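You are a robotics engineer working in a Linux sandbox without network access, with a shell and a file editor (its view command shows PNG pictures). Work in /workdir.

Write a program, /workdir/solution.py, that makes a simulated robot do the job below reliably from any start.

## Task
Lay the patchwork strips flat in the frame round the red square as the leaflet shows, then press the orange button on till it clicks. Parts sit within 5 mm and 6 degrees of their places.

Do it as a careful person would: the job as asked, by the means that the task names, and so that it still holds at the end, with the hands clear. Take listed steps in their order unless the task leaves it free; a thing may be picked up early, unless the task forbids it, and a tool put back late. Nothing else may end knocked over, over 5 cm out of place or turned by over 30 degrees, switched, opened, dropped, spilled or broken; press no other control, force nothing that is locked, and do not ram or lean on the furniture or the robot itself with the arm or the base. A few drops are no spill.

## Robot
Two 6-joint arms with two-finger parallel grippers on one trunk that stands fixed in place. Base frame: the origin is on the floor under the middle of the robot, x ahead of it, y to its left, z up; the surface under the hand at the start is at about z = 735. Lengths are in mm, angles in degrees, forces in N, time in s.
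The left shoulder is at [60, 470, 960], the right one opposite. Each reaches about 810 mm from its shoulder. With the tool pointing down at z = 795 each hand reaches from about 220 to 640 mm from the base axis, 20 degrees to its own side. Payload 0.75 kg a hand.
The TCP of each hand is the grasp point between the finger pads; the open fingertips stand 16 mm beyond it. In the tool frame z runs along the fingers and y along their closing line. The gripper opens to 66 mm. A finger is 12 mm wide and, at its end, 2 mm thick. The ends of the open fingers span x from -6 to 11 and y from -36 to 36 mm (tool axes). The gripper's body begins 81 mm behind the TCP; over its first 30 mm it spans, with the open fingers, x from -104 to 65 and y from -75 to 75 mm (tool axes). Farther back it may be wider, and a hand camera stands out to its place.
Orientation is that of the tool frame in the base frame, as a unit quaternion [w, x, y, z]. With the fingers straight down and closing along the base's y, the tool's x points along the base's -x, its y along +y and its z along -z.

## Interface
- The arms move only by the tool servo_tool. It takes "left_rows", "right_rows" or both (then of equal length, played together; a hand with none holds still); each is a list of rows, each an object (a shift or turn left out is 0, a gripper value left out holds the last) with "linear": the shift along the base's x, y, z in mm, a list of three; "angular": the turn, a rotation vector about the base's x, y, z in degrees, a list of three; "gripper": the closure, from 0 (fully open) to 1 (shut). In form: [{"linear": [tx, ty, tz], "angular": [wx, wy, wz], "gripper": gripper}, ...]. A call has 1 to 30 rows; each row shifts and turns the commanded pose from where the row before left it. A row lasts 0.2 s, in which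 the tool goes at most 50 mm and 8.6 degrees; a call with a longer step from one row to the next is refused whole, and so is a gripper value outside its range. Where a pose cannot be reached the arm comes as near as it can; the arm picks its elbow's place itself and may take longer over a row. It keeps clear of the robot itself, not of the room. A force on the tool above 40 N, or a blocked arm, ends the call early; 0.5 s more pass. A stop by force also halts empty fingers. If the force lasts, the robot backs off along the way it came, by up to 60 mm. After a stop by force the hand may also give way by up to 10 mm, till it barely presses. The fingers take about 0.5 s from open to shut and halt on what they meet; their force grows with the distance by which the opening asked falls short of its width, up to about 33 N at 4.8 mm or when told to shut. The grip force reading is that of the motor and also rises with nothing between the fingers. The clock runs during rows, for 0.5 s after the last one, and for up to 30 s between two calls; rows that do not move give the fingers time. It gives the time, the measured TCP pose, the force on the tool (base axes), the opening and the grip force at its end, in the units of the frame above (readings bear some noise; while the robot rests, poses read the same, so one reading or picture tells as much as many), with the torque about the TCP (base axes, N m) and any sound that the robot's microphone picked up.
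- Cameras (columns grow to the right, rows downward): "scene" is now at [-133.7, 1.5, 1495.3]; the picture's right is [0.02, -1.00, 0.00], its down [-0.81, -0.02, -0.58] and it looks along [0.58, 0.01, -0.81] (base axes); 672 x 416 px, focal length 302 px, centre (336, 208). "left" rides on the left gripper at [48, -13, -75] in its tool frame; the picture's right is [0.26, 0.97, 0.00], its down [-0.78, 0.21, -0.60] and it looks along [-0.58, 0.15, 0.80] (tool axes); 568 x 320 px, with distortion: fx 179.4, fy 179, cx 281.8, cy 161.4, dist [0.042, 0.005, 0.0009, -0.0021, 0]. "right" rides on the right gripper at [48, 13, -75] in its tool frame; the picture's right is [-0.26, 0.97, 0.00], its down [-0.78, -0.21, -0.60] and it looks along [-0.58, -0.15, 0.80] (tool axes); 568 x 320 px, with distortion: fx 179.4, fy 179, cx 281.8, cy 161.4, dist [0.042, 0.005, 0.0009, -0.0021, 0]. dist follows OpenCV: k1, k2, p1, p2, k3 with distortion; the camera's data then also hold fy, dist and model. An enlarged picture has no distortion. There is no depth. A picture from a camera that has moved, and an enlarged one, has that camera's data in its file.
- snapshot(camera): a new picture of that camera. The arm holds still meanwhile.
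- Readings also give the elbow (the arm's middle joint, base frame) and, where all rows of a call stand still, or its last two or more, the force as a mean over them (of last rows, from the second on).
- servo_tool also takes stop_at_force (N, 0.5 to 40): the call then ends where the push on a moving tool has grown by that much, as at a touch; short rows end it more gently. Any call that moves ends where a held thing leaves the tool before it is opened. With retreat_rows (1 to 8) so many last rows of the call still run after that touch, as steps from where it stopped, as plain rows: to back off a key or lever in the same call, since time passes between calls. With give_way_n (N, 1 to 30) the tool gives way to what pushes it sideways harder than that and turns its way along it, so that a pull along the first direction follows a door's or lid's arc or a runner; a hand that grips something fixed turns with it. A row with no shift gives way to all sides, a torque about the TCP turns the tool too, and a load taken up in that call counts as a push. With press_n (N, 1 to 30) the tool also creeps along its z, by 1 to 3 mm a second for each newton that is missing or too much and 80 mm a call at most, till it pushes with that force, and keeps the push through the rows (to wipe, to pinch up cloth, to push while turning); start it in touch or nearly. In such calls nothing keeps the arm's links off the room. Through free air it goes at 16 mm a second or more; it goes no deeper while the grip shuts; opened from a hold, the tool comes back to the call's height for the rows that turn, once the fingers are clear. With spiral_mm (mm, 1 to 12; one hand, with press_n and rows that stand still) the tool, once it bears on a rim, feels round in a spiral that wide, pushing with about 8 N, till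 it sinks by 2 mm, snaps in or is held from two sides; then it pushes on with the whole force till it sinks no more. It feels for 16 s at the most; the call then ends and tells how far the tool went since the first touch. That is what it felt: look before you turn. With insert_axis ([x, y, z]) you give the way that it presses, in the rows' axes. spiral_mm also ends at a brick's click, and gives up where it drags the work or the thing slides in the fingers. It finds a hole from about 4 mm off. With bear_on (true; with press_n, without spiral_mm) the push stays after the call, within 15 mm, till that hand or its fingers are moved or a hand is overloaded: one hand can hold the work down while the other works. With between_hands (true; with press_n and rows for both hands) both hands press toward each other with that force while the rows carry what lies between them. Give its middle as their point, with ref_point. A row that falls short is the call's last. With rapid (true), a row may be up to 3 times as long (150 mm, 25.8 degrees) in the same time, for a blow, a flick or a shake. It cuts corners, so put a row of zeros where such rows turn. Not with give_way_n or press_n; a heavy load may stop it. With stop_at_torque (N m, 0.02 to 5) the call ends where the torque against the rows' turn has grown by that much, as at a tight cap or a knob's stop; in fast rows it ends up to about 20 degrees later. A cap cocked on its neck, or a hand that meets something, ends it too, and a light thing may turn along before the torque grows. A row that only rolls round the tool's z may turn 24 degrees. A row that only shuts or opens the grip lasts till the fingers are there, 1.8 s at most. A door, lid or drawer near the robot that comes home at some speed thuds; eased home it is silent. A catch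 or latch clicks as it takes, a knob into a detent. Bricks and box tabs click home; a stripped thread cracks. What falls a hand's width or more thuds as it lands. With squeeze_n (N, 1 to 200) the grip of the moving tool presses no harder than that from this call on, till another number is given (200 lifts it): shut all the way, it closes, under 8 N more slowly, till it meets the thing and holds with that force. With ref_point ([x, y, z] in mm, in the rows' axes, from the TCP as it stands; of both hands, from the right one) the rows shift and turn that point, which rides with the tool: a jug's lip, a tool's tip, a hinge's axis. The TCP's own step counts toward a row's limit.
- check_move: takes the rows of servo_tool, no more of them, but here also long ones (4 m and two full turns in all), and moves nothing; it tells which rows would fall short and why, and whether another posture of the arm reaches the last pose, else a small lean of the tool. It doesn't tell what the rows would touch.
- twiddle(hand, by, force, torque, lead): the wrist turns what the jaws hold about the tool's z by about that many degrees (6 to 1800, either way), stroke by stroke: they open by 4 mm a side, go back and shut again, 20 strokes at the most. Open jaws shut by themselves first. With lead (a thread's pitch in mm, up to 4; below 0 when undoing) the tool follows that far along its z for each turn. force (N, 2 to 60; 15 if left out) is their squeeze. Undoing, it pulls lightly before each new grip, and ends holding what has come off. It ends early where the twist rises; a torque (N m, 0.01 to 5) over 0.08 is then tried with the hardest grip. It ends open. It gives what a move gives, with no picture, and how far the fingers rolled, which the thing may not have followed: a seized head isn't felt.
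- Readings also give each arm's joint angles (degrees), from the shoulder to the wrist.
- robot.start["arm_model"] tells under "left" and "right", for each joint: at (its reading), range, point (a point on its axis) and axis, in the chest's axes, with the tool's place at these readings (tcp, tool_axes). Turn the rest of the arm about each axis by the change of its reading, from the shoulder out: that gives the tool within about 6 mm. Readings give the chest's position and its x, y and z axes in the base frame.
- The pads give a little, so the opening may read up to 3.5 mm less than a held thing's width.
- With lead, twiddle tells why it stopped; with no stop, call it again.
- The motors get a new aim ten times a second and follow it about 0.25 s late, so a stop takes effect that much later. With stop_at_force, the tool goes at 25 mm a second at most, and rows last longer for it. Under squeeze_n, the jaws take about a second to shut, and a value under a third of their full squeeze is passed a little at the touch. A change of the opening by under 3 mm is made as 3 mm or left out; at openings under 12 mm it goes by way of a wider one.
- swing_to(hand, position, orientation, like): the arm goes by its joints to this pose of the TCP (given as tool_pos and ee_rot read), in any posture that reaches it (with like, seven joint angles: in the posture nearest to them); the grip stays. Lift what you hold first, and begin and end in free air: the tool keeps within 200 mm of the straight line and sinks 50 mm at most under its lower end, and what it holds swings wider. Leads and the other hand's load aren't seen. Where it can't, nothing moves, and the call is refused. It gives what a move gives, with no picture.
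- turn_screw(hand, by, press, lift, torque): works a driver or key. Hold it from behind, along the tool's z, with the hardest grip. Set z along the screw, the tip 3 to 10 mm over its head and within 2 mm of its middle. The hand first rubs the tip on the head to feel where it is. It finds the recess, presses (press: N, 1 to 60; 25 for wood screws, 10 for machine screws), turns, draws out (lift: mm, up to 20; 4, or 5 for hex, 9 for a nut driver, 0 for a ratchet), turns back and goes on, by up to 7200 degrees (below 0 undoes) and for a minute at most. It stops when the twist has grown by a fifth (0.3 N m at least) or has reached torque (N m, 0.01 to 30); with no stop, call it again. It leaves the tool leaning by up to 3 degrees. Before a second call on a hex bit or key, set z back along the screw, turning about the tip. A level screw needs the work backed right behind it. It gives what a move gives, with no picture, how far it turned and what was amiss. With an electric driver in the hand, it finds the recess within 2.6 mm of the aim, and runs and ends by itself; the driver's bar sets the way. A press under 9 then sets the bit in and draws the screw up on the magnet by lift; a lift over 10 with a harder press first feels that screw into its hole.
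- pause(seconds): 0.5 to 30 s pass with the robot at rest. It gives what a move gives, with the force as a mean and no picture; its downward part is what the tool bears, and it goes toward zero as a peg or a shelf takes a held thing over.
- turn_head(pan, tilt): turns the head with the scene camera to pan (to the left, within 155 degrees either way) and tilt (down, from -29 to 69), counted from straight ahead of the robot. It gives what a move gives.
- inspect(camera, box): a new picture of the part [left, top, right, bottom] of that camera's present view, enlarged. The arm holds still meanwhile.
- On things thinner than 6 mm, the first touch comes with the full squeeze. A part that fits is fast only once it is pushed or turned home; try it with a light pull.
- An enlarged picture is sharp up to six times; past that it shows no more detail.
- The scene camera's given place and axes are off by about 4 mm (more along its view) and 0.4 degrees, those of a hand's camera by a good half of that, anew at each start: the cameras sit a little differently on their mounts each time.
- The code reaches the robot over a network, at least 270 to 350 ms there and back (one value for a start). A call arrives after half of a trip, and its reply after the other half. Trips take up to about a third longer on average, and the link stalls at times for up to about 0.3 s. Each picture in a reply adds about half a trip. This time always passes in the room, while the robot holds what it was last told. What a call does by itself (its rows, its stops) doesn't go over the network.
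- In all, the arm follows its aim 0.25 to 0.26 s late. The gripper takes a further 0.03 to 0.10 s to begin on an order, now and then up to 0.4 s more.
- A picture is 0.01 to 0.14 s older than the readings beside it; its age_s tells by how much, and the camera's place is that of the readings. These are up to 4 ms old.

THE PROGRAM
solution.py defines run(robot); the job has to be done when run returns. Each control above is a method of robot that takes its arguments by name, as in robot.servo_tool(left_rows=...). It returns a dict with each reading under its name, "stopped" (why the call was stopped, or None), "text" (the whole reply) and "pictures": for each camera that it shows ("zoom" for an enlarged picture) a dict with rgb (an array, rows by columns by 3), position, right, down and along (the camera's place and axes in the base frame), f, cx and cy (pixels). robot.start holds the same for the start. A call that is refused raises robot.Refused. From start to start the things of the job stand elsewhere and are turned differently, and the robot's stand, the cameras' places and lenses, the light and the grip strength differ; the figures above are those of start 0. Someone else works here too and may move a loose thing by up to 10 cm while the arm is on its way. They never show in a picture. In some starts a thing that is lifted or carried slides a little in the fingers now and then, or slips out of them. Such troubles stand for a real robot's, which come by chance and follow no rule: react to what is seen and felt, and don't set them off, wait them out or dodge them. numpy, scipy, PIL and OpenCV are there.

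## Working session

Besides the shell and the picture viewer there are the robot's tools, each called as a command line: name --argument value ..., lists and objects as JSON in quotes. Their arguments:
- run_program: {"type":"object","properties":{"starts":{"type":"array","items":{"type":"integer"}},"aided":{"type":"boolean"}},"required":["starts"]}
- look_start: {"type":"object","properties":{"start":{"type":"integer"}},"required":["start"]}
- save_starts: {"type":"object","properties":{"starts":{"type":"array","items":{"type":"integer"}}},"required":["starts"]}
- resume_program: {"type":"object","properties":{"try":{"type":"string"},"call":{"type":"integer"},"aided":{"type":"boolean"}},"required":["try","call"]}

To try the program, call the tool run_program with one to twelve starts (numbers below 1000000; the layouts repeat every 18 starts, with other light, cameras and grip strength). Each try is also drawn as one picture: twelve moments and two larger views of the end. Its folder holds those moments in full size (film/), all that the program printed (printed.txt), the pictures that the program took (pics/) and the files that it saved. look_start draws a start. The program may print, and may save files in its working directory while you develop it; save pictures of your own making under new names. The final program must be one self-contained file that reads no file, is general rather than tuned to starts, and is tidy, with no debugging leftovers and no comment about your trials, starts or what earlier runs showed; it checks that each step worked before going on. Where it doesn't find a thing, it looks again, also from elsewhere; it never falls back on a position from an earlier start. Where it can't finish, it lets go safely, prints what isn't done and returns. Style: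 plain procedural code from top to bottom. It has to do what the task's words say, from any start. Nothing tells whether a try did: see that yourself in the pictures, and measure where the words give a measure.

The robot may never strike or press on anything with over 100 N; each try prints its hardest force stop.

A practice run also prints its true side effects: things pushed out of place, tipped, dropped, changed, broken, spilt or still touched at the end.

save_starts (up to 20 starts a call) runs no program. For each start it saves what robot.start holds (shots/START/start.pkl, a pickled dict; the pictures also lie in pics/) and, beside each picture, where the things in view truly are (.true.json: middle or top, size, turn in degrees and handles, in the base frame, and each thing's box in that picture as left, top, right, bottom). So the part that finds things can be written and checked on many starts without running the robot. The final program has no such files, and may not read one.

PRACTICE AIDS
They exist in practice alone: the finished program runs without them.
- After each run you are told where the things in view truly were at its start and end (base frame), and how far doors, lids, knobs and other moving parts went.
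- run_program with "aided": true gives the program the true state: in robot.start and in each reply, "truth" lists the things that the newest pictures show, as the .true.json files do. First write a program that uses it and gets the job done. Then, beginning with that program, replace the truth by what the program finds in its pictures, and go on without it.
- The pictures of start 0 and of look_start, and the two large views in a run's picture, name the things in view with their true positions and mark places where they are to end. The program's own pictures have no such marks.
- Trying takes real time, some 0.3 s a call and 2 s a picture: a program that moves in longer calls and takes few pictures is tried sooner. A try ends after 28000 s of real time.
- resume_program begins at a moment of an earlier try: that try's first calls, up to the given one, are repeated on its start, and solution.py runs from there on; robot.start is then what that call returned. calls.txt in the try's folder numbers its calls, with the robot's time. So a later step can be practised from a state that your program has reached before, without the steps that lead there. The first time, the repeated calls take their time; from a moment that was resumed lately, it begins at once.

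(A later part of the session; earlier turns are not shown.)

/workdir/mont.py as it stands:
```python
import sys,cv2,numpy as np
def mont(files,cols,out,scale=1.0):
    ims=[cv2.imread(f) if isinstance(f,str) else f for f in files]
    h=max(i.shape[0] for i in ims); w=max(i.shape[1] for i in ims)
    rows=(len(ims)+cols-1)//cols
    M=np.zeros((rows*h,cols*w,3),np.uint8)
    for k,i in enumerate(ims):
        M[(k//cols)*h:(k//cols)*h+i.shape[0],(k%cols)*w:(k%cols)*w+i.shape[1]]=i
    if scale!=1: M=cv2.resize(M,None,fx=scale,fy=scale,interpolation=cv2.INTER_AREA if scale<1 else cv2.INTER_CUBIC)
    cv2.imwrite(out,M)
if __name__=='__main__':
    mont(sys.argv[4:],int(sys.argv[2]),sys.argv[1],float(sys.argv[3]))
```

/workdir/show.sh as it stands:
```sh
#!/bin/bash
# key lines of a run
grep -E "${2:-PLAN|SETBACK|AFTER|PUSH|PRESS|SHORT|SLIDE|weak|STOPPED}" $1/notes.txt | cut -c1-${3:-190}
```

run_program --starts '[1,2,3,4,5,6,8,9,10,11]' --aided true

```text
start 1: the program ran to its end; ended at 1620 s after 775 calls; force stops 0; side effects: none; picture: runs/024_start1/film.png
truly, at the start (base frame, mm): patchwork frame middle [510.0, -10.0, 755.0], turned -90.0 degrees; red centre square middle [321.0, -67.0, 749.0], turned -159.0 degrees; yellow patchwork strip middle [339.0, 205.0, 749.0], turned 16.0 degrees; pink patchwork strip middle [459.0, -171.0, 749.0], turned 125.0 degrees; teal patchwork strip middle [548.0, 364.0, 749.0], turned -92.0 degrees; blue patchwork strip middle [622.0, 167.0, 749.0], turned -153.0 degrees; cream patchwork strip middle [320.0, -342.0, 749.0], turned 159.0 degrees; yellow patchwork strip middle [380.0, 432.0, 749.0], turned -97.0 degrees; green patchwork strip middle [442.0, -386.0, 749.0], turned 104.0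 degrees; purple patchwork strip middle [513.0, -220.0, 749.0], turned -88.0 degrees; pink patchwork strip middle [362.0, 298.0, 749.0], turned 97.0 degrees; white patchwork strip middle [324.0, -181.0, 749.0], turned 61.0 degrees; blue patchwork strip middle [589.0, 318.0, 749.0], turned -94.0 degrees; teal patchwork strip middle [664.0, 360.0, 748.0], turned 104.0 degrees; yellow patchwork strip middle [370.0, -466.0, 748.0], turned 106.0 degrees; cream patchwork strip middle [487.0, 304.0, 749.0], turned -89.0 degrees
truly, at the end (base frame, mm): patchwork frame middle [505.0, 1.0, 755.0], turned -90.0 degrees; red centre square middle [504.0, 1.0, 756.0], turned 89.0 degrees; yellow patchwork strip middle [534.0, 1.0, 756.0], turned 89.0 degrees; pink patchwork strip middle [513.0, -29.0, 756.0], turned 179.0 degrees; teal patchwork strip middle [473.0, -8.0, 756.0], turned -90.0 degrees; blue patchwork strip middle [504.0, 31.0, 756.0], turned 180.0 degrees; cream patchwork strip middle [554.0, 1.0, 756.0], turned 89.0 degrees; yellow patchwork strip middle [513.0, -49.0, 756.0], turned 179.0 degrees; green patchwork strip middle [454.0, -8.0, 756.0], turned -90.0 degrees; purple patchwork strip middle [504.0, 51.0, 756.0], turned 180.0 degrees; pink patchwork strip middle [573.0, 0.0, 756.0], turned -91.0 degrees; white patchwork strip middle [513.0, -69.0, 756.0], turned 179.0 degrees; blue patchwork strip middle [434.0, -8.0, 756.0], turned 90.0 degrees; teal patchwork strip middle [505.0, 71.0, 756.0], turned 180.0 degrees; yellow patchwork strip middle [594.0, 0.0, 756.0], turned 89.0 degrees; cream patchwork strip middle [514.0, -89.0, 756.0], turned 0.0 degrees
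Done: the strips lie in the frame and the button has clicked on.
calls 775 real 1629 cpu 229

start 2: the program ran to its end; ended at 1922 s after 900 calls; force stops 0; side effects: none; picture: runs/024_start2/film.png
truly, at the start (base frame, mm): patchwork frame middle [510.0, -10.0, 755.0], turned -90.0 degrees; red centre square middle [343.0, -70.0, 749.0], turned -78.0 degrees; yellow patchwork strip middle [303.0, -6.0, 749.0], turned -168.0 degrees; pink patchwork strip middle [308.0, -146.0, 749.0], turned -118.0 degrees; teal patchwork strip middle [548.0, 364.0, 749.0], turned -92.0 degrees; blue patchwork strip middle [623.0, 157.0, 749.0], turned 54.0 degrees; cream patchwork strip middle [337.0, -414.0, 749.0], turned -82.0 degrees; yellow patchwork strip middle [377.0, 413.0, 749.0], turned -137.0 degrees; green patchwork strip middle [518.0, -364.0, 749.0], turned -93.0 degrees; purple patchwork strip middle [513.0, -220.0, 749.0], turned -88.0 degrees; pink patchwork strip middle [325.0, 165.0, 749.0], turned -86.0 degrees; white patchwork strip middle [358.0, -275.0, 749.0], turned -74.0 degrees; blue patchwork strip middle [638.0, 341.0, 749.0], turned -113.0 degrees; teal patchwork strip middle [546.0, 220.0, 749.0], turned -90.0 degrees; yellow patchwork strip middle [434.0, -334.0, 749.0], turned -89.0 degrees; cream patchwork strip middle [487.0, 304.0, 749.0], turned -89.0 degrees
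truly, at the end (base frame, mm): patchwork frame middle [435.0, -64.0, 755.0], turned -90.0 degrees; red centre square middle [435.0, -64.0, 756.0], turned -89.0 degrees; yellow patchwork strip middle [465.0, -65.0, 756.0], turned -89.0 degrees; pink patchwork strip middle [445.0, -95.0, 756.0], turned 1.0 degrees; teal patchwork strip middle [404.0, -77.0, 756.0], turned -88.0 degrees; blue patchwork strip middle [442.0, -33.0, 756.0], turned -1.0 degrees; cream patchwork strip middle [489.0, -65.0, 756.0], turned 85.0 degrees; yellow patchwork strip middle [446.0, -116.0, 756.0], turned -179.0 degrees; green patchwork strip middle [383.0, -76.0, 756.0], turned -87.0 degrees; purple patchwork strip middle [438.0, -13.0, 758.0], turned 0.0 degrees; pink patchwork strip middle [354.0, 217.0, 749.0], turned -98.0 degrees; white patchwork strip middle [358.0, -275.0, 749.0], turned -74.0 degrees; blue patchwork strip middle [638.0, 341.0, 749.0], turned -114.0 degrees; teal patchwork strip middle [546.0, 220.0, 749.0], turned -90.0 degrees; yellow patchwork strip middle [434.0, -334.0, 749.0], turned -89.0 degrees; cream patchwork strip middle [487.0, 304.0, 749.0], turned -89.0 degrees
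Looking again: the frame is not where it was
Looking again: the yellow 100 mm strip lies otherwise than it seemed
Looking again: the hand has come down on something
Looking again: the yellow 100 mm strip lies otherwise than it seemed
Looking again: the hand has come down on something
Looking again: the purple 120 mm strip lies otherwise than it seemed
Looking again: the hand has come down on something
Looking again: the hand has come down on something
Looking again: the purple 120 mm strip lies otherwise than it seemed
Looking again: the hand has come down on something
Not done. Not in place: cream 80 mm strip, green 100 mm strip, purple 120 mm strip, pink 120 mm strip, white 140 mm strip, blue 140 mm strip, teal 160 mm strip, yellow 160 mm strip, cream 180 mm strip, purple 180 mm strip, green 200 mm strip, orange button
calls 900 real 1870 cpu 291

start 3: the program ran to its end; ended at 1695 s after 817 calls; force stops 0; side effects: none; picture: runs/024_start3/film.png
truly, at the start (base frame, mm): patchwork frame middle [510.0, -10.0, 755.0], turned -90.0 degrees; red centre square middle [343.0, -70.0, 749.0], turned -78.0 degrees; yellow patchwork strip middle [420.0, 203.0, 749.0], turned 0.0 degrees; pink patchwork strip middle [501.0, -317.0, 749.0], turned 164.0 degrees; teal patchwork strip middle [301.0, 387.0, 749.0], turned -104.0 degrees; blue patchwork strip middle [620.0, 155.0, 749.0], turned -135.0 degrees; cream patchwork strip middle [337.0, -471.0, 747.0], turned 63.0 degrees; yellow patchwork strip middle [440.0, 440.0, 748.0], turned -102.0 degrees; green patchwork strip middle [397.0, -412.0, 749.0], turned 93.0 degrees; purple patchwork strip middle [495.0, -203.0, 749.0], turned -93.0 degrees; pink patchwork strip middle [344.0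, 149.0, 749.0], turned 102.0 degrees; white patchwork strip middle [341.0, -206.0, 749.0], turned -58.0 degrees; blue patchwork strip middle [612.0, 324.0, 749.0], turned -90.0 degrees; teal patchwork strip middle [546.0, 220.0, 749.0], turned -90.0 degrees; yellow patchwork strip middle [359.0, -322.0, 749.0], turned -180.0 degrees; cream patchwork strip middle [487.0, 304.0, 749.0], turned -89.0 degrees
truly, at the end (base frame, mm): patchwork frame middle [503.0, -5.0, 755.0], turned -90.0 degrees; red centre square middle [502.0, -5.0, 756.0], turned -180.0 degrees; yellow patchwork strip middle [532.0, -5.0, 756.0], turned 90.0 degrees; pink patchwork strip middle [511.0, -35.0, 756.0], turned -180.0 degrees; teal patchwork strip middle [471.0, -15.0, 756.0], turned 90.0 degrees; blue patchwork strip middle [501.0, 25.0, 756.0], turned -180.0 degrees; cream patchwork strip middle [551.0, -5.0, 756.0], turned -90.0 degrees; yellow patchwork strip middle [512.0, -55.0, 756.0], turned 0.0 degrees; green patchwork strip middle [452.0, -15.0, 756.0], turned -90.0 degrees; purple patchwork strip middle [501.0, 45.0, 756.0], turned -180.0 degrees; pink patchwork strip middle [571.0, -6.0, 756.0], turned -90.0 degrees; white patchwork strip middle [512.0, -75.0, 756.0], turned 0.0 degrees; blue patchwork strip middle [432.0, -16.0, 756.0], turned -90.0 degrees; teal patchwork strip middle [501.0, 64.0, 756.0], turned 0.0 degrees; yellow patchwork strip middle [591.0, -5.0, 756.0], turned 90.0 degrees; cream patchwork strip middle [513.0, -95.0, 756.0], turned 0.0 degrees
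Looking again: the table does not look as it did
Done: the strips lie in the frame and the button has clicked on.
calls 817 real 1716 cpu 250

start 4: the program ran to its end; ended at 2496 s after 1234 calls; force stops 0; side effects: none; picture: runs/024_start4/film.png
truly, at the start (base frame, mm): patchwork frame middle [510.0, -10.0, 755.0], turned -90.0 degrees; red centre square middle [309.0, -59.0, 749.0], turned -18.0 degrees; yellow patchwork strip middle [342.0, 115.0, 749.0], turned -7.0 degrees; pink patchwork strip middle [382.0, -196.0, 749.0], turned -67.0 degrees; teal patchwork strip middle [441.0, 434.0, 748.0], turned 102.0 degrees; blue patchwork strip middle [608.0, 180.0, 749.0], turned -88.0 degrees; cream patchwork strip middle [353.0, -431.0, 749.0], turned -115.0 degrees; yellow patchwork strip middle [346.0, 401.0, 749.0], turned -144.0 degrees; green patchwork strip middle [518.0, -364.0, 749.0], turned -93.0 degrees; purple patchwork strip middle [513.0, -220.0, 749.0], turned -88.0 degrees; pink patchwork strip middle [352.0, 200.0, 749.0], turned -90.0 degrees; white patchwork strip middle [311.0, -195.0, 749.0], turned 107.0 degrees; blue patchwork strip middle [612.0, 324.0, 749.0], turned -90.0 degrees; teal patchwork strip middle [550.0, 244.0, 749.0], turned 77.0 degrees; yellow patchwork strip middle [434.0, -334.0, 749.0], turned -89.0 degrees; cream patchwork strip middle [538.0, 446.0, 748.0], turned 86.0 degrees
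truly, at the end (base frame, mm): patchwork frame middle [434.0, 12.0, 755.0], turned -90.0 degrees; red centre square middle [361.0, -307.0, 749.0], turned -88.0 degrees; yellow patchwork strip middle [472.0, 189.0, 749.0], turned -92.0 degrees; pink patchwork strip middle [382.0, -196.0, 749.0], turned -67.0 degrees; teal patchwork strip middle [442.0, 435.0, 748.0], turned 102.0 degrees; blue patchwork strip middle [608.0, 180.0, 749.0], turned -88.0 degrees; cream patchwork strip middle [353.0, -431.0, 749.0], turned -115.0 degrees; yellow patchwork strip middle [346.0, 401.0, 749.0], turned -144.0 degrees; green patchwork strip middle [518.0, -364.0, 749.0], turned -93.0 degrees; purple patchwork strip middle [513.0, -220.0, 749.0], turned -88.0 degrees; pink patchwork strip middle [352.0, 200.0, 749.0], turned -90.0 degrees; white patchwork strip middle [576.0, -240.0, 749.0], turned 94.0 degrees; blue patchwork strip middle [613.0, 324.0, 749.0], turned -90.0 degrees; teal patchwork strip middle [550.0, 244.0, 749.0], turned 77.0 degrees; yellow patchwork strip middle [434.0, -334.0, 749.0], turned -89.0 degrees; cream patchwork strip middle [538.0, 447.0, 748.0], turned 86.0 degrees
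Looking again: the red square does not go onto the pin
Looking again: the red square does not go onto the pin
Looking again: the red square does not go onto the pin
Looking again: the red square does not go onto the pin
Looking again: the red square does not go onto the pin
Looking again: the red square does not go onto the pin
Looking again: the red square does not go onto the pin
Looking again: the red square does not go onto the pin
Looking again: the red square does not go onto the pin
Looking again: the red square does not go onto the pin
Looking again: the red square does not go onto the pin
Not done. Not in place: red square, yellow 40 mm strip, pink 60 mm strip, teal 60 mm strip, blue 80 mm strip, cream 80 mm strip, yellow 100 mm strip, green 100 mm strip, purple 120 mm strip, pink 120 mm strip, white 140 mm strip, blue 140 mm strip, teal 160 mm strip, yellow 160 mm strip, cream 180 mm strip, purple 180 mm strip, green 200 mm strip, orange button
calls 1234 real 2409 cpu 196

start 5: the program ran to its end; ended at 1965 s after 957 calls; force stops 0; side effects: none; picture: runs/024_start5/film.png
truly, at the start (base frame, mm): patchwork frame middle [461.0, -52.0, 755.0], turned -89.0 degrees; red centre square middle [295.0, -114.0, 749.0], turned -77.0 degrees; yellow patchwork strip middle [286.0, -11.0, 749.0], turned -130.0 degrees; pink patchwork strip middle [358.0, -212.0, 749.0], turned 156.0 degrees; teal patchwork strip middle [506.0, 347.0, 749.0], turned 177.0 degrees; blue patchwork strip middle [557.0, 139.0, 749.0], turned -87.0 degrees; cream patchwork strip middle [327.0, -375.0, 749.0], turned 125.0 degrees; yellow patchwork strip middle [304.0, 355.0, 749.0], turned -155.0 degrees; green patchwork strip middle [351.0, -512.0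, 746.0], turned 171.0 degrees; purple patchwork strip middle [466.0, -262.0, 749.0], turned -87.0 degrees; pink patchwork strip middle [300.0, 156.0, 749.0], turned -89.0 degrees; white patchwork strip middle [280.0, -221.0, 749.0], turned -70.0 degrees; blue patchwork strip middle [559.0, 283.0, 749.0], turned -89.0 degrees; teal patchwork strip middle [494.0, 178.0, 749.0], turned -89.0 degrees; yellow patchwork strip middle [420.0, -372.0, 749.0], turned 85.0 degrees; cream patchwork strip middle [417.0, 369.0, 749.0], turned 98.0 degrees
truly, at the end (base frame, mm): patchwork frame middle [451.0, -53.0, 755.0], turned -90.0 degrees; red centre square middle [451.0, -53.0, 756.0], turned -1.0 degrees; yellow patchwork strip middle [480.0, -53.0, 756.0], turned 89.0 degrees; pink patchwork strip middle [461.0, -82.0, 756.0], turned 179.0 degrees; teal patchwork strip middle [421.0, -62.0, 756.0], turned -91.0 degrees; blue patchwork strip middle [452.0, -23.0, 756.0], turned -1.0 degrees; cream patchwork strip middle [501.0, -53.0, 756.0], turned 89.0 degrees; yellow patchwork strip middle [461.0, -102.0, 756.0], turned -1.0 degrees; green patchwork strip middle [401.0, -62.0, 756.0], turned -91.0 degrees; purple patchwork strip middle [451.0, -3.0, 756.0], turned -1.0 degrees; pink patchwork strip middle [521.0, -54.0, 756.0], turned -90.0 degrees; white patchwork strip middle [461.0, -123.0, 756.0], turned -1.0 degrees; blue patchwork strip middle [381.0, -62.0, 756.0], turned -90.0 degrees; teal patchwork strip middle [452.0, 17.0, 756.0], turned 0.0 degrees; yellow patchwork strip middle [541.0, -54.0, 756.0], turned -90.0 degrees; cream patchwork strip middle [461.0, -143.0, 756.0], turned 0.0 degrees
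Looking again: the cream 80 mm strip is not in the fingers
Looking again: the hand has come down on something
Looking again: the hand has come down on something
Looking again: the hand has come down on something
Looking again: the hand has come down on something
Looking again: the hand has come down on something
Looking again: the hand has come down on something
Looking again: the hand has come down on something
Looking again: the hand has come down on something
Looking again: the hand has come down on something
Looking again: the hand has come down on something
Looking again: the hand has come down on something
Not done. Not in place: teal 60 mm strip, cream 80 mm strip, green 100 mm strip, pink 120 mm strip, blue 140 mm strip
calls 957 real 1986 cpu 277

start 6: the program ran to its end; ended at 1581 s after 773 calls; force stops 0; side effects: none; picture: runs/024_start6/film.png
truly, at the start (base frame, mm): patchwork frame middle [517.0, -46.0, 755.0], turned -90.0 degrees; red centre square middle [348.0, -139.0, 749.0], turned -104.0 degrees; yellow patchwork strip middle [323.0, 206.0, 749.0], turned -103.0 degrees; pink patchwork strip middle [429.0, -210.0, 749.0], turned -50.0 degrees; teal patchwork strip middle [547.0, 365.0, 749.0], turned -158.0 degrees; blue patchwork strip middle [625.0, 156.0, 749.0], turned 168.0 degrees; cream patchwork strip middle [318.0, -431.0, 749.0], turned -24.0 degrees; yellow patchwork strip middle [398.0, 349.0, 749.0], turned 13.0 degrees; green patchwork strip middle [508.0, -464.0, 749.0], turned 143.0 degrees; purple patchwork strip middle [480.0, -262.0, 749.0], turned -93.0 degrees; pink patchwork strip middle [478.0, 303.0, 749.0], turned 92.0 degrees; white patchwork strip middle [364.0, -265.0, 749.0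], turned -90.0 degrees; blue patchwork strip middle [647.0, 287.0, 749.0], turned -157.0 degrees; teal patchwork strip middle [554.0, 184.0, 749.0], turned -90.0 degrees; yellow patchwork strip middle [440.0, -369.0, 749.0], turned -90.0 degrees; cream patchwork strip middle [372.0, 488.0, 743.0], turned -139.0 degrees
truly, at the end (base frame, mm): patchwork frame middle [506.0, -43.0, 755.0], turned -91.0 degrees; red centre square middle [506.0, -43.0, 756.0], turned -91.0 degrees; yellow patchwork strip middle [535.0, -43.0, 756.0], turned -91.0 degrees; pink patchwork strip middle [514.0, -73.0, 756.0], turned -1.0 degrees; teal patchwork strip middle [474.0, -52.0, 756.0], turned 89.0 degrees; blue patchwork strip middle [505.0, -13.0, 756.0], turned 179.0 degrees; cream patchwork strip middle [555.0, -44.0, 756.0], turned -91.0 degrees; yellow patchwork strip middle [514.0, -93.0, 756.0], turned -1.0 degrees; green patchwork strip middle [455.0, -52.0, 756.0], turned 89.0 degrees; purple patchwork strip middle [505.0, 7.0, 756.0], turned 0.0 degrees; pink patchwork strip middle [574.0, -44.0, 756.0], turned 89.0 degrees; white patchwork strip middle [514.0, -113.0, 756.0], turned -1.0 degrees; blue patchwork strip middle [435.0, -52.0, 756.0], turned 89.0 degrees; teal patchwork strip middle [506.0, 27.0, 756.0], turned 0.0 degrees; yellow patchwork strip middle [595.0, -44.0, 756.0], turned 89.0 degrees; cream patchwork strip middle [514.0, -133.0, 756.0], turned 179.0 degrees
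Looking again: the yellow 100 mm strip lies otherwise than it seemed
Looking again: the yellow 100 mm strip lies otherwise than it seemed
Done: the strips lie in the frame and the button has clicked on.
calls 773 real 1604 cpu 218

start 8: the program ran to its end; ended at 1231 s after 596 calls; force stops 0; side effects: none; picture: runs/024_start8/film.png
truly, at the start (base frame, mm): patchwork frame middle [512.0, -20.0, 755.0], turned -90.0 degrees; red centre square middle [349.0, -39.0, 749.0], turned -84.0 degrees; yellow patchwork strip middle [481.0, 150.0, 749.0], turned -93.0 degrees; pink patchwork strip middle [299.0, -207.0, 749.0], turned 105.0 degrees; teal patchwork strip middle [443.0, 416.0, 749.0], turned -110.0 degrees; blue patchwork strip middle [609.0, 171.0, 749.0], turned -87.0 degrees; cream patchwork strip middle [387.0, -445.0, 749.0], turned -77.0 degrees; yellow patchwork strip middle [349.0, 431.0, 748.0], turned 95.0 degrees; green patchwork strip middle [571.0, -446.0, 749.0], turned -69.0 degrees; purple patchwork strip middle [487.0, -203.0, 749.0], turned 43.0 degrees; pink patchwork strip middle [336.0, 149.0, 749.0], turned -106.0 degrees; white patchwork strip middle [361.0, -241.0, 749.0], turned -89.0 degrees; blue patchwork strip middle [610.0, 345.0, 749.0], turned 67.0 degrees; teal patchwork strip middle [547.0, 211.0, 749.0], turned -90.0 degrees; yellow patchwork strip middle [333.0, -447.0, 749.0], turned -84.0 degrees; cream patchwork strip middle [487.0, 294.0, 749.0], turned -89.0 degrees
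truly, at the end (base frame, mm): patchwork frame middle [412.0, -17.0, 755.0], turned -91.0 degrees; red centre square middle [411.0, -17.0, 756.0], turned 89.0 degrees; yellow patchwork strip middle [441.0, -17.0, 756.0], turned -91.0 degrees; pink patchwork strip middle [420.0, -47.0, 756.0], turned 179.0 degrees; teal patchwork strip middle [381.0, -27.0, 756.0], turned -92.0 degrees; blue patchwork strip middle [411.0, 13.0, 756.0], turned -1.0 degrees; cream patchwork strip middle [461.0, -18.0, 756.0], turned 89.0 degrees; yellow patchwork strip middle [378.0, 372.0, 749.0], turned -165.0 degrees; green patchwork strip middle [571.0, -446.0, 749.0], turned -69.0 degrees; purple patchwork strip middle [487.0, -203.0, 749.0], turned 43.0 degrees; pink patchwork strip middle [357.0, 199.0, 749.0], turned -89.0 degrees; white patchwork strip middle [361.0, -241.0, 749.0], turned -89.0 degrees; blue patchwork strip middle [610.0, 345.0, 749.0], turned 67.0 degrees; teal patchwork strip middle [547.0, 211.0, 749.0], turned -90.0 degrees; yellow patchwork strip middle [333.0, -447.0, 749.0], turned -84.0 degrees; cream patchwork strip middle [487.0, 294.0, 749.0], turned -89.0 degrees
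Looking again: the frame is not where it was
Not done. Not in place: yellow 100 mm strip, green 100 mm strip, purple 120 mm strip, pink 120 mm strip, white 140 mm strip, blue 140 mm strip, teal 160 mm strip, yellow 160 mm strip, cream 180 mm strip, purple 180 mm strip, green 200 mm strip, orange button
calls 596 real 1252 cpu 211

start 9: the program ran to its end; ended at 2519 s after 1193 calls; force stops 0; side effects: none; picture: runs/024_start9/film.png
truly, at the start (base frame, mm): patchwork frame middle [560.0, -10.0, 755.0], turned -90.0 degrees; red centre square middle [368.0, -11.0, 749.0], turned 5.0 degrees; yellow patchwork strip middle [353.0, 66.0, 749.0], turned -127.0 degrees; pink patchwork strip middle [527.0, -185.0, 749.0], turned 109.0 degrees; teal patchwork strip middle [655.0, 446.0, 743.0], turned 176.0 degrees; blue patchwork strip middle [658.0, 180.0, 749.0], turned -88.0 degrees; cream patchwork strip middle [423.0, -420.0, 749.0], turned 80.0 degrees; yellow patchwork strip middle [376.0, 337.0, 749.0], turned 91.0 degrees; green patchwork strip middle [592.0, -459.0, 748.0], turned 21.0 degrees; purple patchwork strip middle [624.0, -388.0, 749.0], turned -166.0 degrees; pink patchwork strip middle [353.0, 164.0, 749.0], turned 87.0 degrees; white patchwork strip middle [397.0, -278.0, 749.0], turned -60.0 degrees; blue patchwork strip middle [712.0, 349.0, 748.0], turned -179.0 degrees; teal patchwork strip middle [687.0, 263.0, 749.0], turned -170.0 degrees; yellow patchwork strip middle [484.0, -334.0, 749.0], turned -89.0 degrees; cream patchwork strip middle [537.0, 304.0, 749.0], turned -89.0 degrees
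truly, at the end (base frame, mm): patchwork frame middle [460.0, -10.0, 755.0], turned -91.0 degrees; red centre square middle [459.0, -10.0, 756.0], turned -91.0 degrees; yellow patchwork strip middle [489.0, -10.0, 756.0], turned 89.0 degrees; pink patchwork strip middle [468.0, -40.0, 756.0], turned 179.0 degrees; teal patchwork strip middle [429.0, -19.0, 756.0], turned 88.0 degrees; blue patchwork strip middle [459.0, 20.0, 756.0], turned -1.0 degrees; cream patchwork strip middle [508.0, -11.0, 756.0], turned -91.0 degrees; yellow patchwork strip middle [467.0, -60.0, 756.0], turned 179.0 degrees; green patchwork strip middle [408.0, -19.0, 756.0], turned -92.0 degrees; purple patchwork strip middle [459.0, 40.0, 756.0], turned 179.0 degrees; pink patchwork strip middle [528.0, -11.0, 756.0], turned 89.0 degrees; white patchwork strip middle [466.0, -81.0, 756.0], turned -1.0 degrees; blue patchwork strip middle [388.0, -19.0, 756.0], turned 88.0 degrees; teal patchwork strip middle [460.0, 60.0, 756.0], turned 179.0 degrees; yellow patchwork strip middle [549.0, -13.0, 756.0], turned 89.0 degrees; cream patchwork strip middle [547.0, 285.0, 749.0], turned -77.0 degrees
Looking again: the hand does not get where it should
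Looking again: the hand does not get where it should
Looking again: the hand does not get where it should
Looking again: the hand does not get where it should
Looking again: the hand does not get where it should
Looking again: the hand does not get where it should
Looking again: the hand does not get where it should
Looking again: the hand does not get where it should
Looking again: the hand does not get where it should
Looking again: the hand does not get where it should
Not done. Not in place: cream 180 mm strip, purple 180 mm strip, green 200 mm strip, orange button
calls 1193 real 2352 cpu 354

start 10: the program ran to its end; ended at 2355 s after 1100 calls; force stops 0; side effects: lc button is still touched; picture: runs/024_start10/film.png
truly, at the start (base frame, mm): patchwork frame middle [507.0, -49.0, 755.0], turned -90.0 degrees; red centre square middle [318.0, -136.0, 749.0], turned 17.0 degrees; yellow patchwork strip middle [393.0, 199.0, 749.0], turned 59.0 degrees; pink patchwork strip middle [575.0, -430.0, 749.0], turned -149.0 degrees; teal patchwork strip middle [431.0, 376.0, 749.0], turned 78.0 degrees; blue patchwork strip middle [660.0, 206.0, 748.0], turned -171.0 degrees; cream patchwork strip middle [324.0, -386.0, 749.0], turned -155.0 degrees; yellow patchwork strip middle [330.0, 331.0, 749.0], turned 141.0 degrees; green patchwork strip middle [467.0, -507.0, 745.0], turned 175.0 degrees; purple patchwork strip middle [510.0, -259.0, 749.0], turned -88.0 degrees; pink patchwork strip middle [329.0, 181.0, 749.0], turned -67.0 degrees; white patchwork strip middle [351.0, -228.0, 749.0], turned 32.0 degrees; blue patchwork strip middle [661.0, 272.0, 748.0], turned -9.0 degrees; teal patchwork strip middle [543.0, 181.0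, 749.0], turned -90.0 degrees; yellow patchwork strip middle [430.0, -373.0, 749.0], turned -89.0 degrees; cream patchwork strip middle [484.0, 265.0, 749.0], turned -89.0 degrees
truly, at the end (base frame, mm): patchwork frame middle [473.0, -126.0, 769.0], turned 149.0 degrees; red centre square middle [473.0, -125.0, 770.0], turned 58.0 degrees; yellow patchwork strip middle [457.0, -150.0, 771.0], turned -31.0 degrees; pink patchwork strip middle [443.0, -117.0, 769.0], turned -121.0 degrees; teal patchwork strip middle [480.0, -94.0, 767.0], turned 149.0 degrees; blue patchwork strip middle [499.0, -140.0, 771.0], turned 58.0 degrees; cream patchwork strip middle [446.0, -167.0, 773.0], turned -31.0 degrees; yellow patchwork strip middle [425.0, -107.0, 768.0], turned -122.0 degrees; green patchwork strip middle [491.0, -77.0, 766.0], turned 149.0 degrees; purple patchwork strip middle [515.0, -150.0, 772.0], turned -122.0 degrees; pink patchwork strip middle [436.0, -184.0, 774.0], turned 149.0 degrees; white patchwork strip middle [408.0, -96.0, 767.0], turned 59.0 degrees; blue patchwork strip middle [501.0, -60.0, 765.0], turned 149.0 degrees; teal patchwork strip middle [532.0, -161.0, 772.0], turned -122.0 degrees; yellow patchwork strip middle [426.0, -201.0, 775.0], turned -31.0 degrees; cream patchwork strip middle [391.0, -87.0, 767.0], turned 59.0 degrees
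Looking again: the green 100 mm strip lies otherwise than it seemed
Looking again: the hand has come down on something
Looking again: the pink 120 mm strip lies otherwise than it seemed
Looking again: the hand has come down on something
Looking again: the frame is not where it was
Looking again: out of reach
Looking again: out of reach
Looking again: out of reach
Looking again: out of reach
Looking again: out of reach
Looking again: out of reach
Looking again: out of reach
Looking again: out of reach
Looking again: out of reach
Looking again: out of reach
Looking again: out of reach
Looking again: out of reach
Looking again: out of reach
Not done. Not in place: red square, pink 60 mm strip, blue 80 mm strip, yellow 100 mm strip, purple 120 mm strip, white 140 mm strip, teal 160 mm strip, cream 180 mm strip, green 200 mm strip, orange button
calls 1100 real 2319 cpu 351

start 11: the program ran to its end; ended at 1632 s after 785 calls; force stops 0; side effects: none; picture: runs/024_start11/film.png
truly, at the start (base frame, mm): patchwork frame middle [565.0, -120.0, 755.0], turned -89.0 degrees; red centre square middle [411.0, -235.0, 749.0], turned 9.0 degrees; yellow patchwork strip middle [522.0, 135.0, 749.0], turned -54.0 degrees; pink patchwork strip middle [480.0, -291.0, 749.0], turned 139.0 degrees; teal patchwork strip middle [611.0, 269.0, 749.0], turned 130.0 degrees; blue patchwork strip middle [646.0, 63.0, 749.0], turned 114.0 degrees; cream patchwork strip middle [625.0, -504.0, 749.0], turned 107.0 degrees; yellow patchwork strip middle [350.0, 168.0, 749.0], turned -82.0 degrees; green patchwork strip middle [365.0, -450.0, 749.0], turned 96.0 degrees; purple patchwork strip middle [571.0, -330.0, 749.0], turned -87.0 degrees; pink patchwork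 strip middle [412.0, 72.0, 749.0], turned -90.0 degrees; white patchwork strip middle [416.0, -342.0, 749.0], turned -89.0 degrees; blue patchwork strip middle [687.0, 220.0, 749.0], turned 110.0 degrees; teal patchwork strip middle [598.0, 110.0, 749.0], turned -89.0 degrees; yellow patchwork strip middle [493.0, -445.0, 749.0], turned -88.0 degrees; cream patchwork strip middle [575.0, 348.0, 743.0], turned 177.0 degrees
truly, at the end (base frame, mm): patchwork frame middle [553.0, -115.0, 755.0], turned -90.0 degrees; red centre square middle [553.0, -114.0, 756.0], turned 0.0 degrees; yellow patchwork strip middle [583.0, -114.0, 756.0], turned 90.0 degrees; pink patchwork strip middle [561.0, -144.0, 756.0], turned 180.0 degrees; teal patchwork strip middle [522.0, -124.0, 756.0], turned 90.0 degrees; blue patchwork strip middle [552.0, -84.0, 756.0], turned 180.0 degrees; cream patchwork strip middle [602.0, -114.0, 756.0], turned -90.0 degrees; yellow patchwork strip middle [562.0, -164.0, 756.0], turned 180.0 degrees; green patchwork strip middle [502.0, -124.0, 756.0], turned 90.0 degrees; purple patchwork strip middle [552.0, -64.0, 756.0], turned 0.0 degrees; pink patchwork strip middle [622.0, -115.0, 756.0], turned -90.0 degrees; white patchwork strip middle [562.0, -185.0, 756.0], turned 0.0 degrees; blue patchwork strip middle [483.0, -125.0, 756.0], turned 90.0 degrees; teal patchwork strip middle [553.0, -44.0, 756.0], turned 0.0 degrees; yellow patchwork strip middle [642.0, -115.0, 756.0], turned -90.0 degrees; cream patchwork strip middle [563.0, -205.0, 756.0], turned 0.0 degrees
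Looking again: the pink 120 mm strip is not where it should be
Done: the strips lie in the frame and the button has clicked on.
calls 785 real 1660 cpu 228
```

```bash
cd /workdir; ./show.sh runs/024_start10 "PLAN|SETBACK|AFTER|SLIDE|slid|PUSH|SHORT" 130 | tr -s ' ' | head -75
```

```text
33 PLAN red square right mat cost 3.86 direct inf grip [ 0. 90. 7.] slant 0 roll 0 [ 371.9 -288. ]
54 PLAN orange button left mat cost 5.93 direct inf grip [ 1.2 -30. -7. ] slant 8 roll 0 [420.1 117.9]
74 SLIDE -94.63
85 slid [ 6.6 0.7 3.4 1. -1.4 -0.4] [9.6 7.6 2.1]
91 PLAN red square right frame cost -0.12 direct -0.12 grip [4.6 0. 7. ] slant 0 roll 0 [422.6 -46.2]
119 AFTER red square True [-0.4 -0.8 1. 0. ] 0.85
124 PLAN yellow 40 mm strip left frame cost 0.29 direct 0.29 grip [15.5 0. 21. ] slant 0 roll 0 [452.6 -47. ]
149 AFTER yellow 40 mm strip False [ 8.7 -1.8 4.2 0. ] 0.65
154 PUSH yellow 40 mm strip 0 [ 9.4 -1.8 4.3 0. ]
171 AFTER yellow 40 mm strip False [ 0.6 -0.3 2.8 1.3] 0.66
176 PUSH yellow 40 mm strip 2 [ 1.1 -0.5 3.1 1.3]
191 AFTER yellow 40 mm strip True [ 0.8 1.8 -0.5 -0. ] 0.61
196 PLAN pink 60 mm strip right frame cost -0.03 direct -0.03 grip [4.6 0. 7. ] slant 0 roll 0 [428.9 -76. ]
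220 AFTER pink 60 mm strip True [ 1.6 0.1 -0. -0. ] 0.99
225 PLAN teal 60 mm strip left frame cost 0.05 direct 0.05 grip [ -6.1 180. 14. ] slant 0 roll 0 [389.5 -54.9]
255 AFTER teal 60 mm strip False [ 6.2 -0.8 1.7 -0. ] 0.82
260 PUSH teal 60 mm strip 0 [ 6.9 -0.9 2. -0. ]
273 AFTER teal 60 mm strip True [ 0.5 1.9 -1.7 -0. ] 0.89
278 PLAN blue 80 mm strip left mat cost 4.19 direct inf grip [-21.9 180. 35. ] slant 0 roll 0 [592.9 190.8]
301 PUSH yellow 40 mm strip 0 [ 5.1 -0.8 2.7 -0. ]
316 AFTER yellow 40 mm strip True [-0.5 -1.2 1.6 0. ] 0.73
321 PLAN blue 80 mm strip left frame cost 0.15 direct 0.15 grip [18.1 0. 14. ] slant 0 roll 0 [422.2 -15.3]
348 AFTER blue 80 mm strip True [ 0.8 -0.6 0.7 0. ] 0.89
353 PLAN cream 80 mm strip right frame cost 0.02 direct 0.02 grip [ 6.1 0. 14. ] slant 0 roll 0 [471.6 -46.4]
377 AFTER cream 80 mm strip True [-0.3 -0.8 0.9 0. ] 0.91
382 PLAN yellow 100 mm strip left mat cost 5.06 direct inf grip [-18.1 180. 14. ] slant 0 roll 0 [352.5 -16.2]
402 PLAN yellow 100 mm strip right mat cost 3.98 direct inf grip [4.6 0. 7. ] slant 0 roll 0 [ 369. -349.4]
422 PLAN yellow 100 mm strip right frame cost -0.03 direct -0.03 grip [4.6 0. 7. ] slant 0 roll 0 [430.6 -95.7]
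446 AFTER yellow 100 mm strip True [-0.4 -1.8 1.8 -0. ] 0.94
451 PLAN green 100 mm strip right mat cost 3.65 direct inf grip [ -4.6 180. 7. ] slant 0 roll 0 [ 502.6 -418.4]
454 SETBACK the green 100 mm strip lies otherwise than it seemed
459 PLAN green 100 mm strip right mat cost 8.54 direct inf grip [ -3. 180. 0.] slant 0 roll -90 [ 548.6 -429.8]
482 PLAN green 100 mm strip right frame cost -0.03 direct -0.03 grip [4.6 0. 7. ] slant 0 roll 0 [371.5 -54.5]
505 AFTER green 100 mm strip True [2.7 0. 0.3 0. ] 0.89
510 PLAN purple 120 mm strip right frame cost 0.03 direct 0.03 grip [ 6.1 0. 14. ] slant 0 roll 0 [423.1 4.8]
537 AFTER purple 120 mm strip True [ 0.7 1.7 -1.6 0. ] 0.9
542 PLAN pink 120 mm strip left frame cost 0.8 direct 0.8 grip [-20.8 180. 28. ] slant 0 roll 0 [492.1 -46.6]
569 AFTER pink 120 mm strip False [ 1.2 0.3 0.6 15.8] 0.87
574 PUSH pink 120 mm strip 3 [ 1.6 0.3 0.7 15.8]
588 AFTER pink 120 mm strip False [ 4.5 -1.4 2.7 14.4] 0.8
593 PUSH pink 120 mm strip 0 [ 4.7 -1.6 2.9 14.4]
603 SETBACK the hand has come down on something
609 PUSH pink 120 mm strip 0 [18.4 -5.7 6.5 5.1]
622 AFTER pink 120 mm strip False [ 5. -4.9 5. 3. ] 0.96
627 PLAN pink 120 mm strip right mat cost 9.1 direct inf grip [ 51.5 180. -28. ] slant -16 roll 0 [ 496.4 -255.3]
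630 SETBACK the pink 120 mm strip lies otherwise than it seemed
635 PLAN pink 120 mm strip right mat cost 14.54 direct inf grip [-27.2 0. 28. ] slant 0 roll -90 [ 524.1 -411.2]
660 PUSH yellow 100 mm strip 0 [ 6.9 -1.8 2. -0. ]
674 AFTER yellow 100 mm strip True [-0.5 -0.2 0.3 0. ] 0.81
679 PLAN pink 120 mm strip right frame cost 0.06 direct 0.06 grip [ 6.1 0. 14. ] slant 0 roll 0 [492.1 -46.4]
703 AFTER pink 120 mm strip True [-1.3 0.3 -0.2 0. ] 0.9
708 PLAN white 140 mm strip right frame cost -0.03 direct -0.03 grip [4.6 0. 7. ] slant 0 roll 0 [ 430.8 -115.3]
732 AFTER white 140 mm strip True [ 0.3 -1. 1.1 0. ] 0.92
737 PLAN blue 140 mm strip left mat cost 3.91 direct inf grip [ 13.9 180. -21. ] slant 0 roll 0 [604.2 235.1]
757 PLAN blue 140 mm strip left frame cost 0.12 direct 0.12 grip [ 6.1 0. 14. ] slant 0 roll 0 [351.9 -53.7]
784 AFTER blue 140 mm strip True [ 1.8 0.3 -0.3 -0. ] 0.82
789 PLAN teal 160 mm strip left frame cost -0.03 direct -0.03 grip [4.6 0. 7. ] slant 0 roll 0 [423.5 25. ]
815 AFTER teal 160 mm strip True [-0.1 -0.3 0.4 0. ] 0.94
820 PLAN yellow 160 mm strip right frame cost 0.2 direct 0.2 grip [ 7.5 0. 21. ] slant 0 roll 0 [512.2 -46.8]
845 AFTER yellow 160 mm strip True [-0.1 -0.9 1. 0. ] 0.63
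850 PLAN cream 180 mm strip left mat cost 6.45 direct inf grip [ -4.6 180. 7. ] slant 0 roll 0 [394. 186.5]
870 PLAN cream 180 mm strip right frame cost 2.88 direct 2.88 grip [-30.5 0. -42. ] slant 0 roll 0 [ 430.6 -135.3]
894 AFTER cream 180 mm strip True [-0.3 0. -0. 0. ] 0.95
899 PLAN purple 180 mm strip right frame cost -0.03 direct -0.03 grip [ -4.6 180. 7. ] slant 0 roll 0 [332.2 -53.3]
927 AFTER purple 180 mm strip True [ 0.2 0. -0. -0. ] 0.75
932 PLAN green 200 mm strip left mat cost 3.37 direct inf grip [ -4.6 180. 7. ] slant 0 roll 0 [544.2 328.7]
952 PLAN green 200 mm strip left frame cost -0.03 direct -0.03 grip [ -4.6 180. 7. ] slant 0 roll 0 [424. 45.]
975 AFTER green 200 mm strip False [ 1.1 -1.1 1.4 7.8] 0.89
980 PUSH green 200 mm strip 3 [ 0. -1.2 1.5 7.8]
994 AFTER green 200 mm strip True [-0.2 -1.1 1.1 0. ] 0.94
999 PLAN orange button left frame cost 0.18 direct 0.18 grip [ 6.1 0. 14. ] slant 0 roll 0 [422.2 -45.2]
1027 AFTER orange button True [-0.1 -0.5 0.5 0. ] 0.82
1033 SLIDE 89.01
1042 slid [-7.8 5.4 2.9 0.3 1.1 0.6] [-8.4 -1.4 7.5]
1048 PUSH teal 160 mm strip 0 [15.2 0.2 -0.1 0. ]
```

View /workdir/runs/024_start10/film.png

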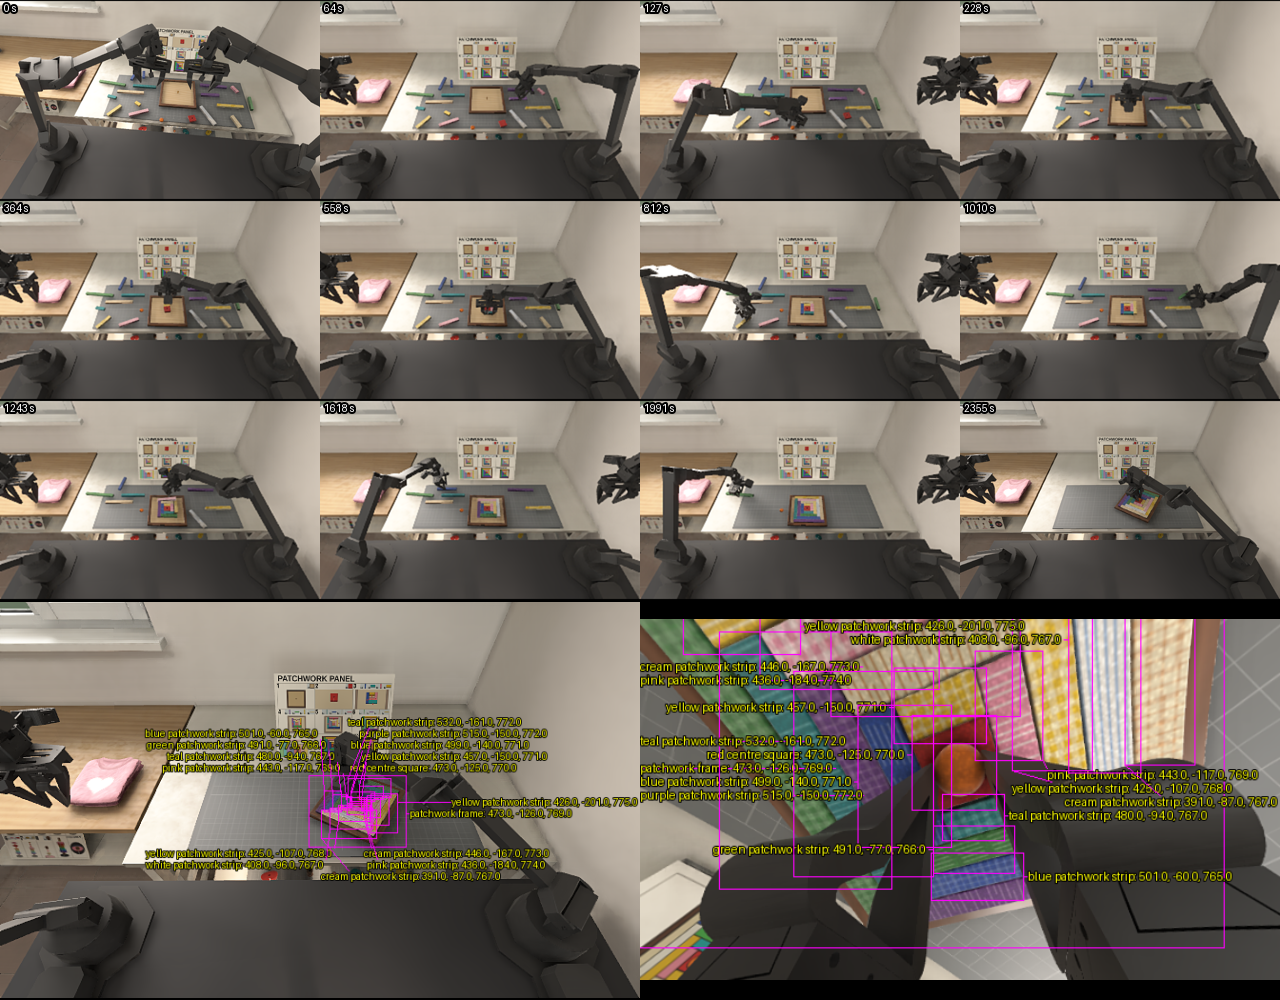

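```bash
cd /workdir && awk '$1>=1033' runs/024_start10/notes.txt | tr -s ' ' | cut -c1-230 | grep -v "miss\|travel" | head -50; cd runs/024_start10; ls round10*; python3 ../../mont.py /tmp/o.png 2 .65 round1048.jpg $(ls round10[5-9]* | head -1)
```

```text
1033 frame [0.1 0.2 0.1] 0.83
1033 weak red square 0.83 0.78
1033 ROUND frame [420.7 -43.2] -1.13 re40(-0.5 0.1 -0.6d)![1. 1. 0.] ye40(-0.0 -0.1 -0.6d) pi60(0.1 0.3 -0.4d) te60(-0.2 0.4 -0.4d) bl80(-0.0 -0.2 -0.7d) cr80(-0.3 0.1 -0.3d) ye100(-0.7 0.4 -0.3d) gr100(-0.2 0.1 -0.2d) pu120(0.2 -
1033 SLIDE 89.01
1033 STAND right [389. -42.6 764. -1.1 0. 0. ] 0.0
1036 frame [0.1 0.1 0.1] 0.91
1036 look [ 0.1 0.2 -0.1 -0.6 0. -0.3] marks 0.83/426 fing 0.89/7
1039 frame [ 0. -0. 0.] 0.91
1039 look [ 0.6 0.1 0.1 0.1 0.1 -0.1] marks 0.82/418 fing 0.72/15
1042 slid [-7.8 5.4 2.9 0.3 1.1 0.6] [-8.4 -1.4 7.5]
1048 frame [-9.4 -6.3 1. ] 0.47
1048 weak red square 0.16 0.79
1048 weak yellow 40 mm strip 0.54 1.13
1048 weak pink 60 mm strip 0.2 3.08
1048 weak teal 60 mm strip 0.55 0.75
1048 weak blue 80 mm strip 0.27 4.29
1048 weak yellow 100 mm strip 0.55 2.25
1048 weak purple 120 mm strip 0.54 2.33
1048 weak white 140 mm strip 0.62 2.37
1048 weak teal 160 mm strip 0.45 3.39
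1048 weak yellow 160 mm strip 0.52 0.74
1048 weak green 200 mm strip 0.75 2.06
1048 weak orange button 0.21 1.41
1048 found teal 160 mm strip [500.7 33.8 756. ] True 0.84 [1.2] ERR [1.1 0. 0. ] yaw 0.2 tilt 0/0
1048 found purple 120 mm strip [499.4 13.4 756. ] True 0.74 [1.2] ERR [-0.3 -0.4 0. ] yaw -0.3 tilt 0/0
1048 found yellow 100 mm strip [508. -87.3 756. ] True 0.82 [0.8 0.8 1.1] ERR [-0.7 -1.1 0. ] yaw -0.3 tilt 0/0
1048 found blue 80 mm strip [499.6 -6.7 756. ] True 0.72 [1.1] ERR [-0. -0.5 0. ] yaw -0.6 tilt 0/0
1048 found pink 60 mm strip [509.1 -67. 756. ] True 0.83 [0.1 0.2 1. ] ERR [ 0.4 -0.8 0. ] yaw -0.5 tilt 0/0
1048 found red square [495.7 -36.4 760.7] False 0.8 [-0.3 -0.2 0.8] ERR [-4.9 -0.2 4.7] yaw -0.6 tilt 3/0
1048 found white 140 mm strip [ 508.4 -107. 756. ] True 0.89 [0.8 0.9 1.2] ERR [-0.2 -0.8 0. ] yaw -0.2 tilt 0/0
1048 ROUND frame [500.4 -51. ] -0.09 ye40(-0.4 -0.7 -0.7d) pi60(-1.3 14.0 -0.4d)![-2. 0. 0.] te60(-1.9 0.6 -0.1d) bl80(-0.9 14.3 -0.5d)![-1. -0. 0.] cr80(-1.3 -0.3 -0.2d) ye100(-2.4 13.7 -0.2d)![-1.9 0. 0. ] gr100(-1.7 0.2 0.1d) p
1048 PUSH teal 160 mm strip 0 [15.2 0.2 -0.1 0. ]
1048 STAND left [500.6 37.9 774.9 89.9 18. 0. ] 0.28
1051 frame [0.3 0. 0. ] 0.48
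1051 look [-1.9 -1.8 -2.6 -1.2 0.7 -1. ] marks 0.59/141 fing 0.78/27
1055 frame [-0. -0. 0.] 0.48
1055 look [-0.1 -0.2 -0.3 0.1 -0.1 0.1] marks 0.62/162 fing 0.80/24
1060 > ready true [-0.1 -1. 0. ] yaw 0.0 tilt 0 F [0.1 0.3 6.4]
1061 > pushed true [-0.1 -1. 0. ] yaw 0.0 tilt 0 F [-5. 11.3 8.5]
1066 frame [ 0. -0.4 0.1] 0.47
1066 look [-0.2 -0.1 -0.3 0.3 0.1 0. ] marks 0.57/123 fing 0.71/26 piece 0.63/36 0.48/41 g 1 [0.21, 0.55, 0.45] [-1.4 -5.9 0.3 -4.5 -0.2 -0.2] ERR [-1.1 -5.3 0.3] yaw -0.1 tilt 5/0
1066 AFTER teal 160 mm strip False [-5.1 -1.3 1.4 1.2] 0.55
1071 frame [ 0.2 -0.2 -0.1] 0.58
1071 weak yellow 40 mm strip 0.65 1.09
1071 weak teal 60 mm strip 0.52 0.76
1071 weak teal 160 mm strip 0.5 3.42
1071 weak yellow 160 mm strip 0.54 0.78
1071 weak cream 180 mm strip 0.47 1.15
1071 weak green 200 mm strip 0.51 2.13
1071 weak orange button 0.24 1.42
round1033.jpg
round1048.jpg
round1071.jpg
round1086.jpg
```

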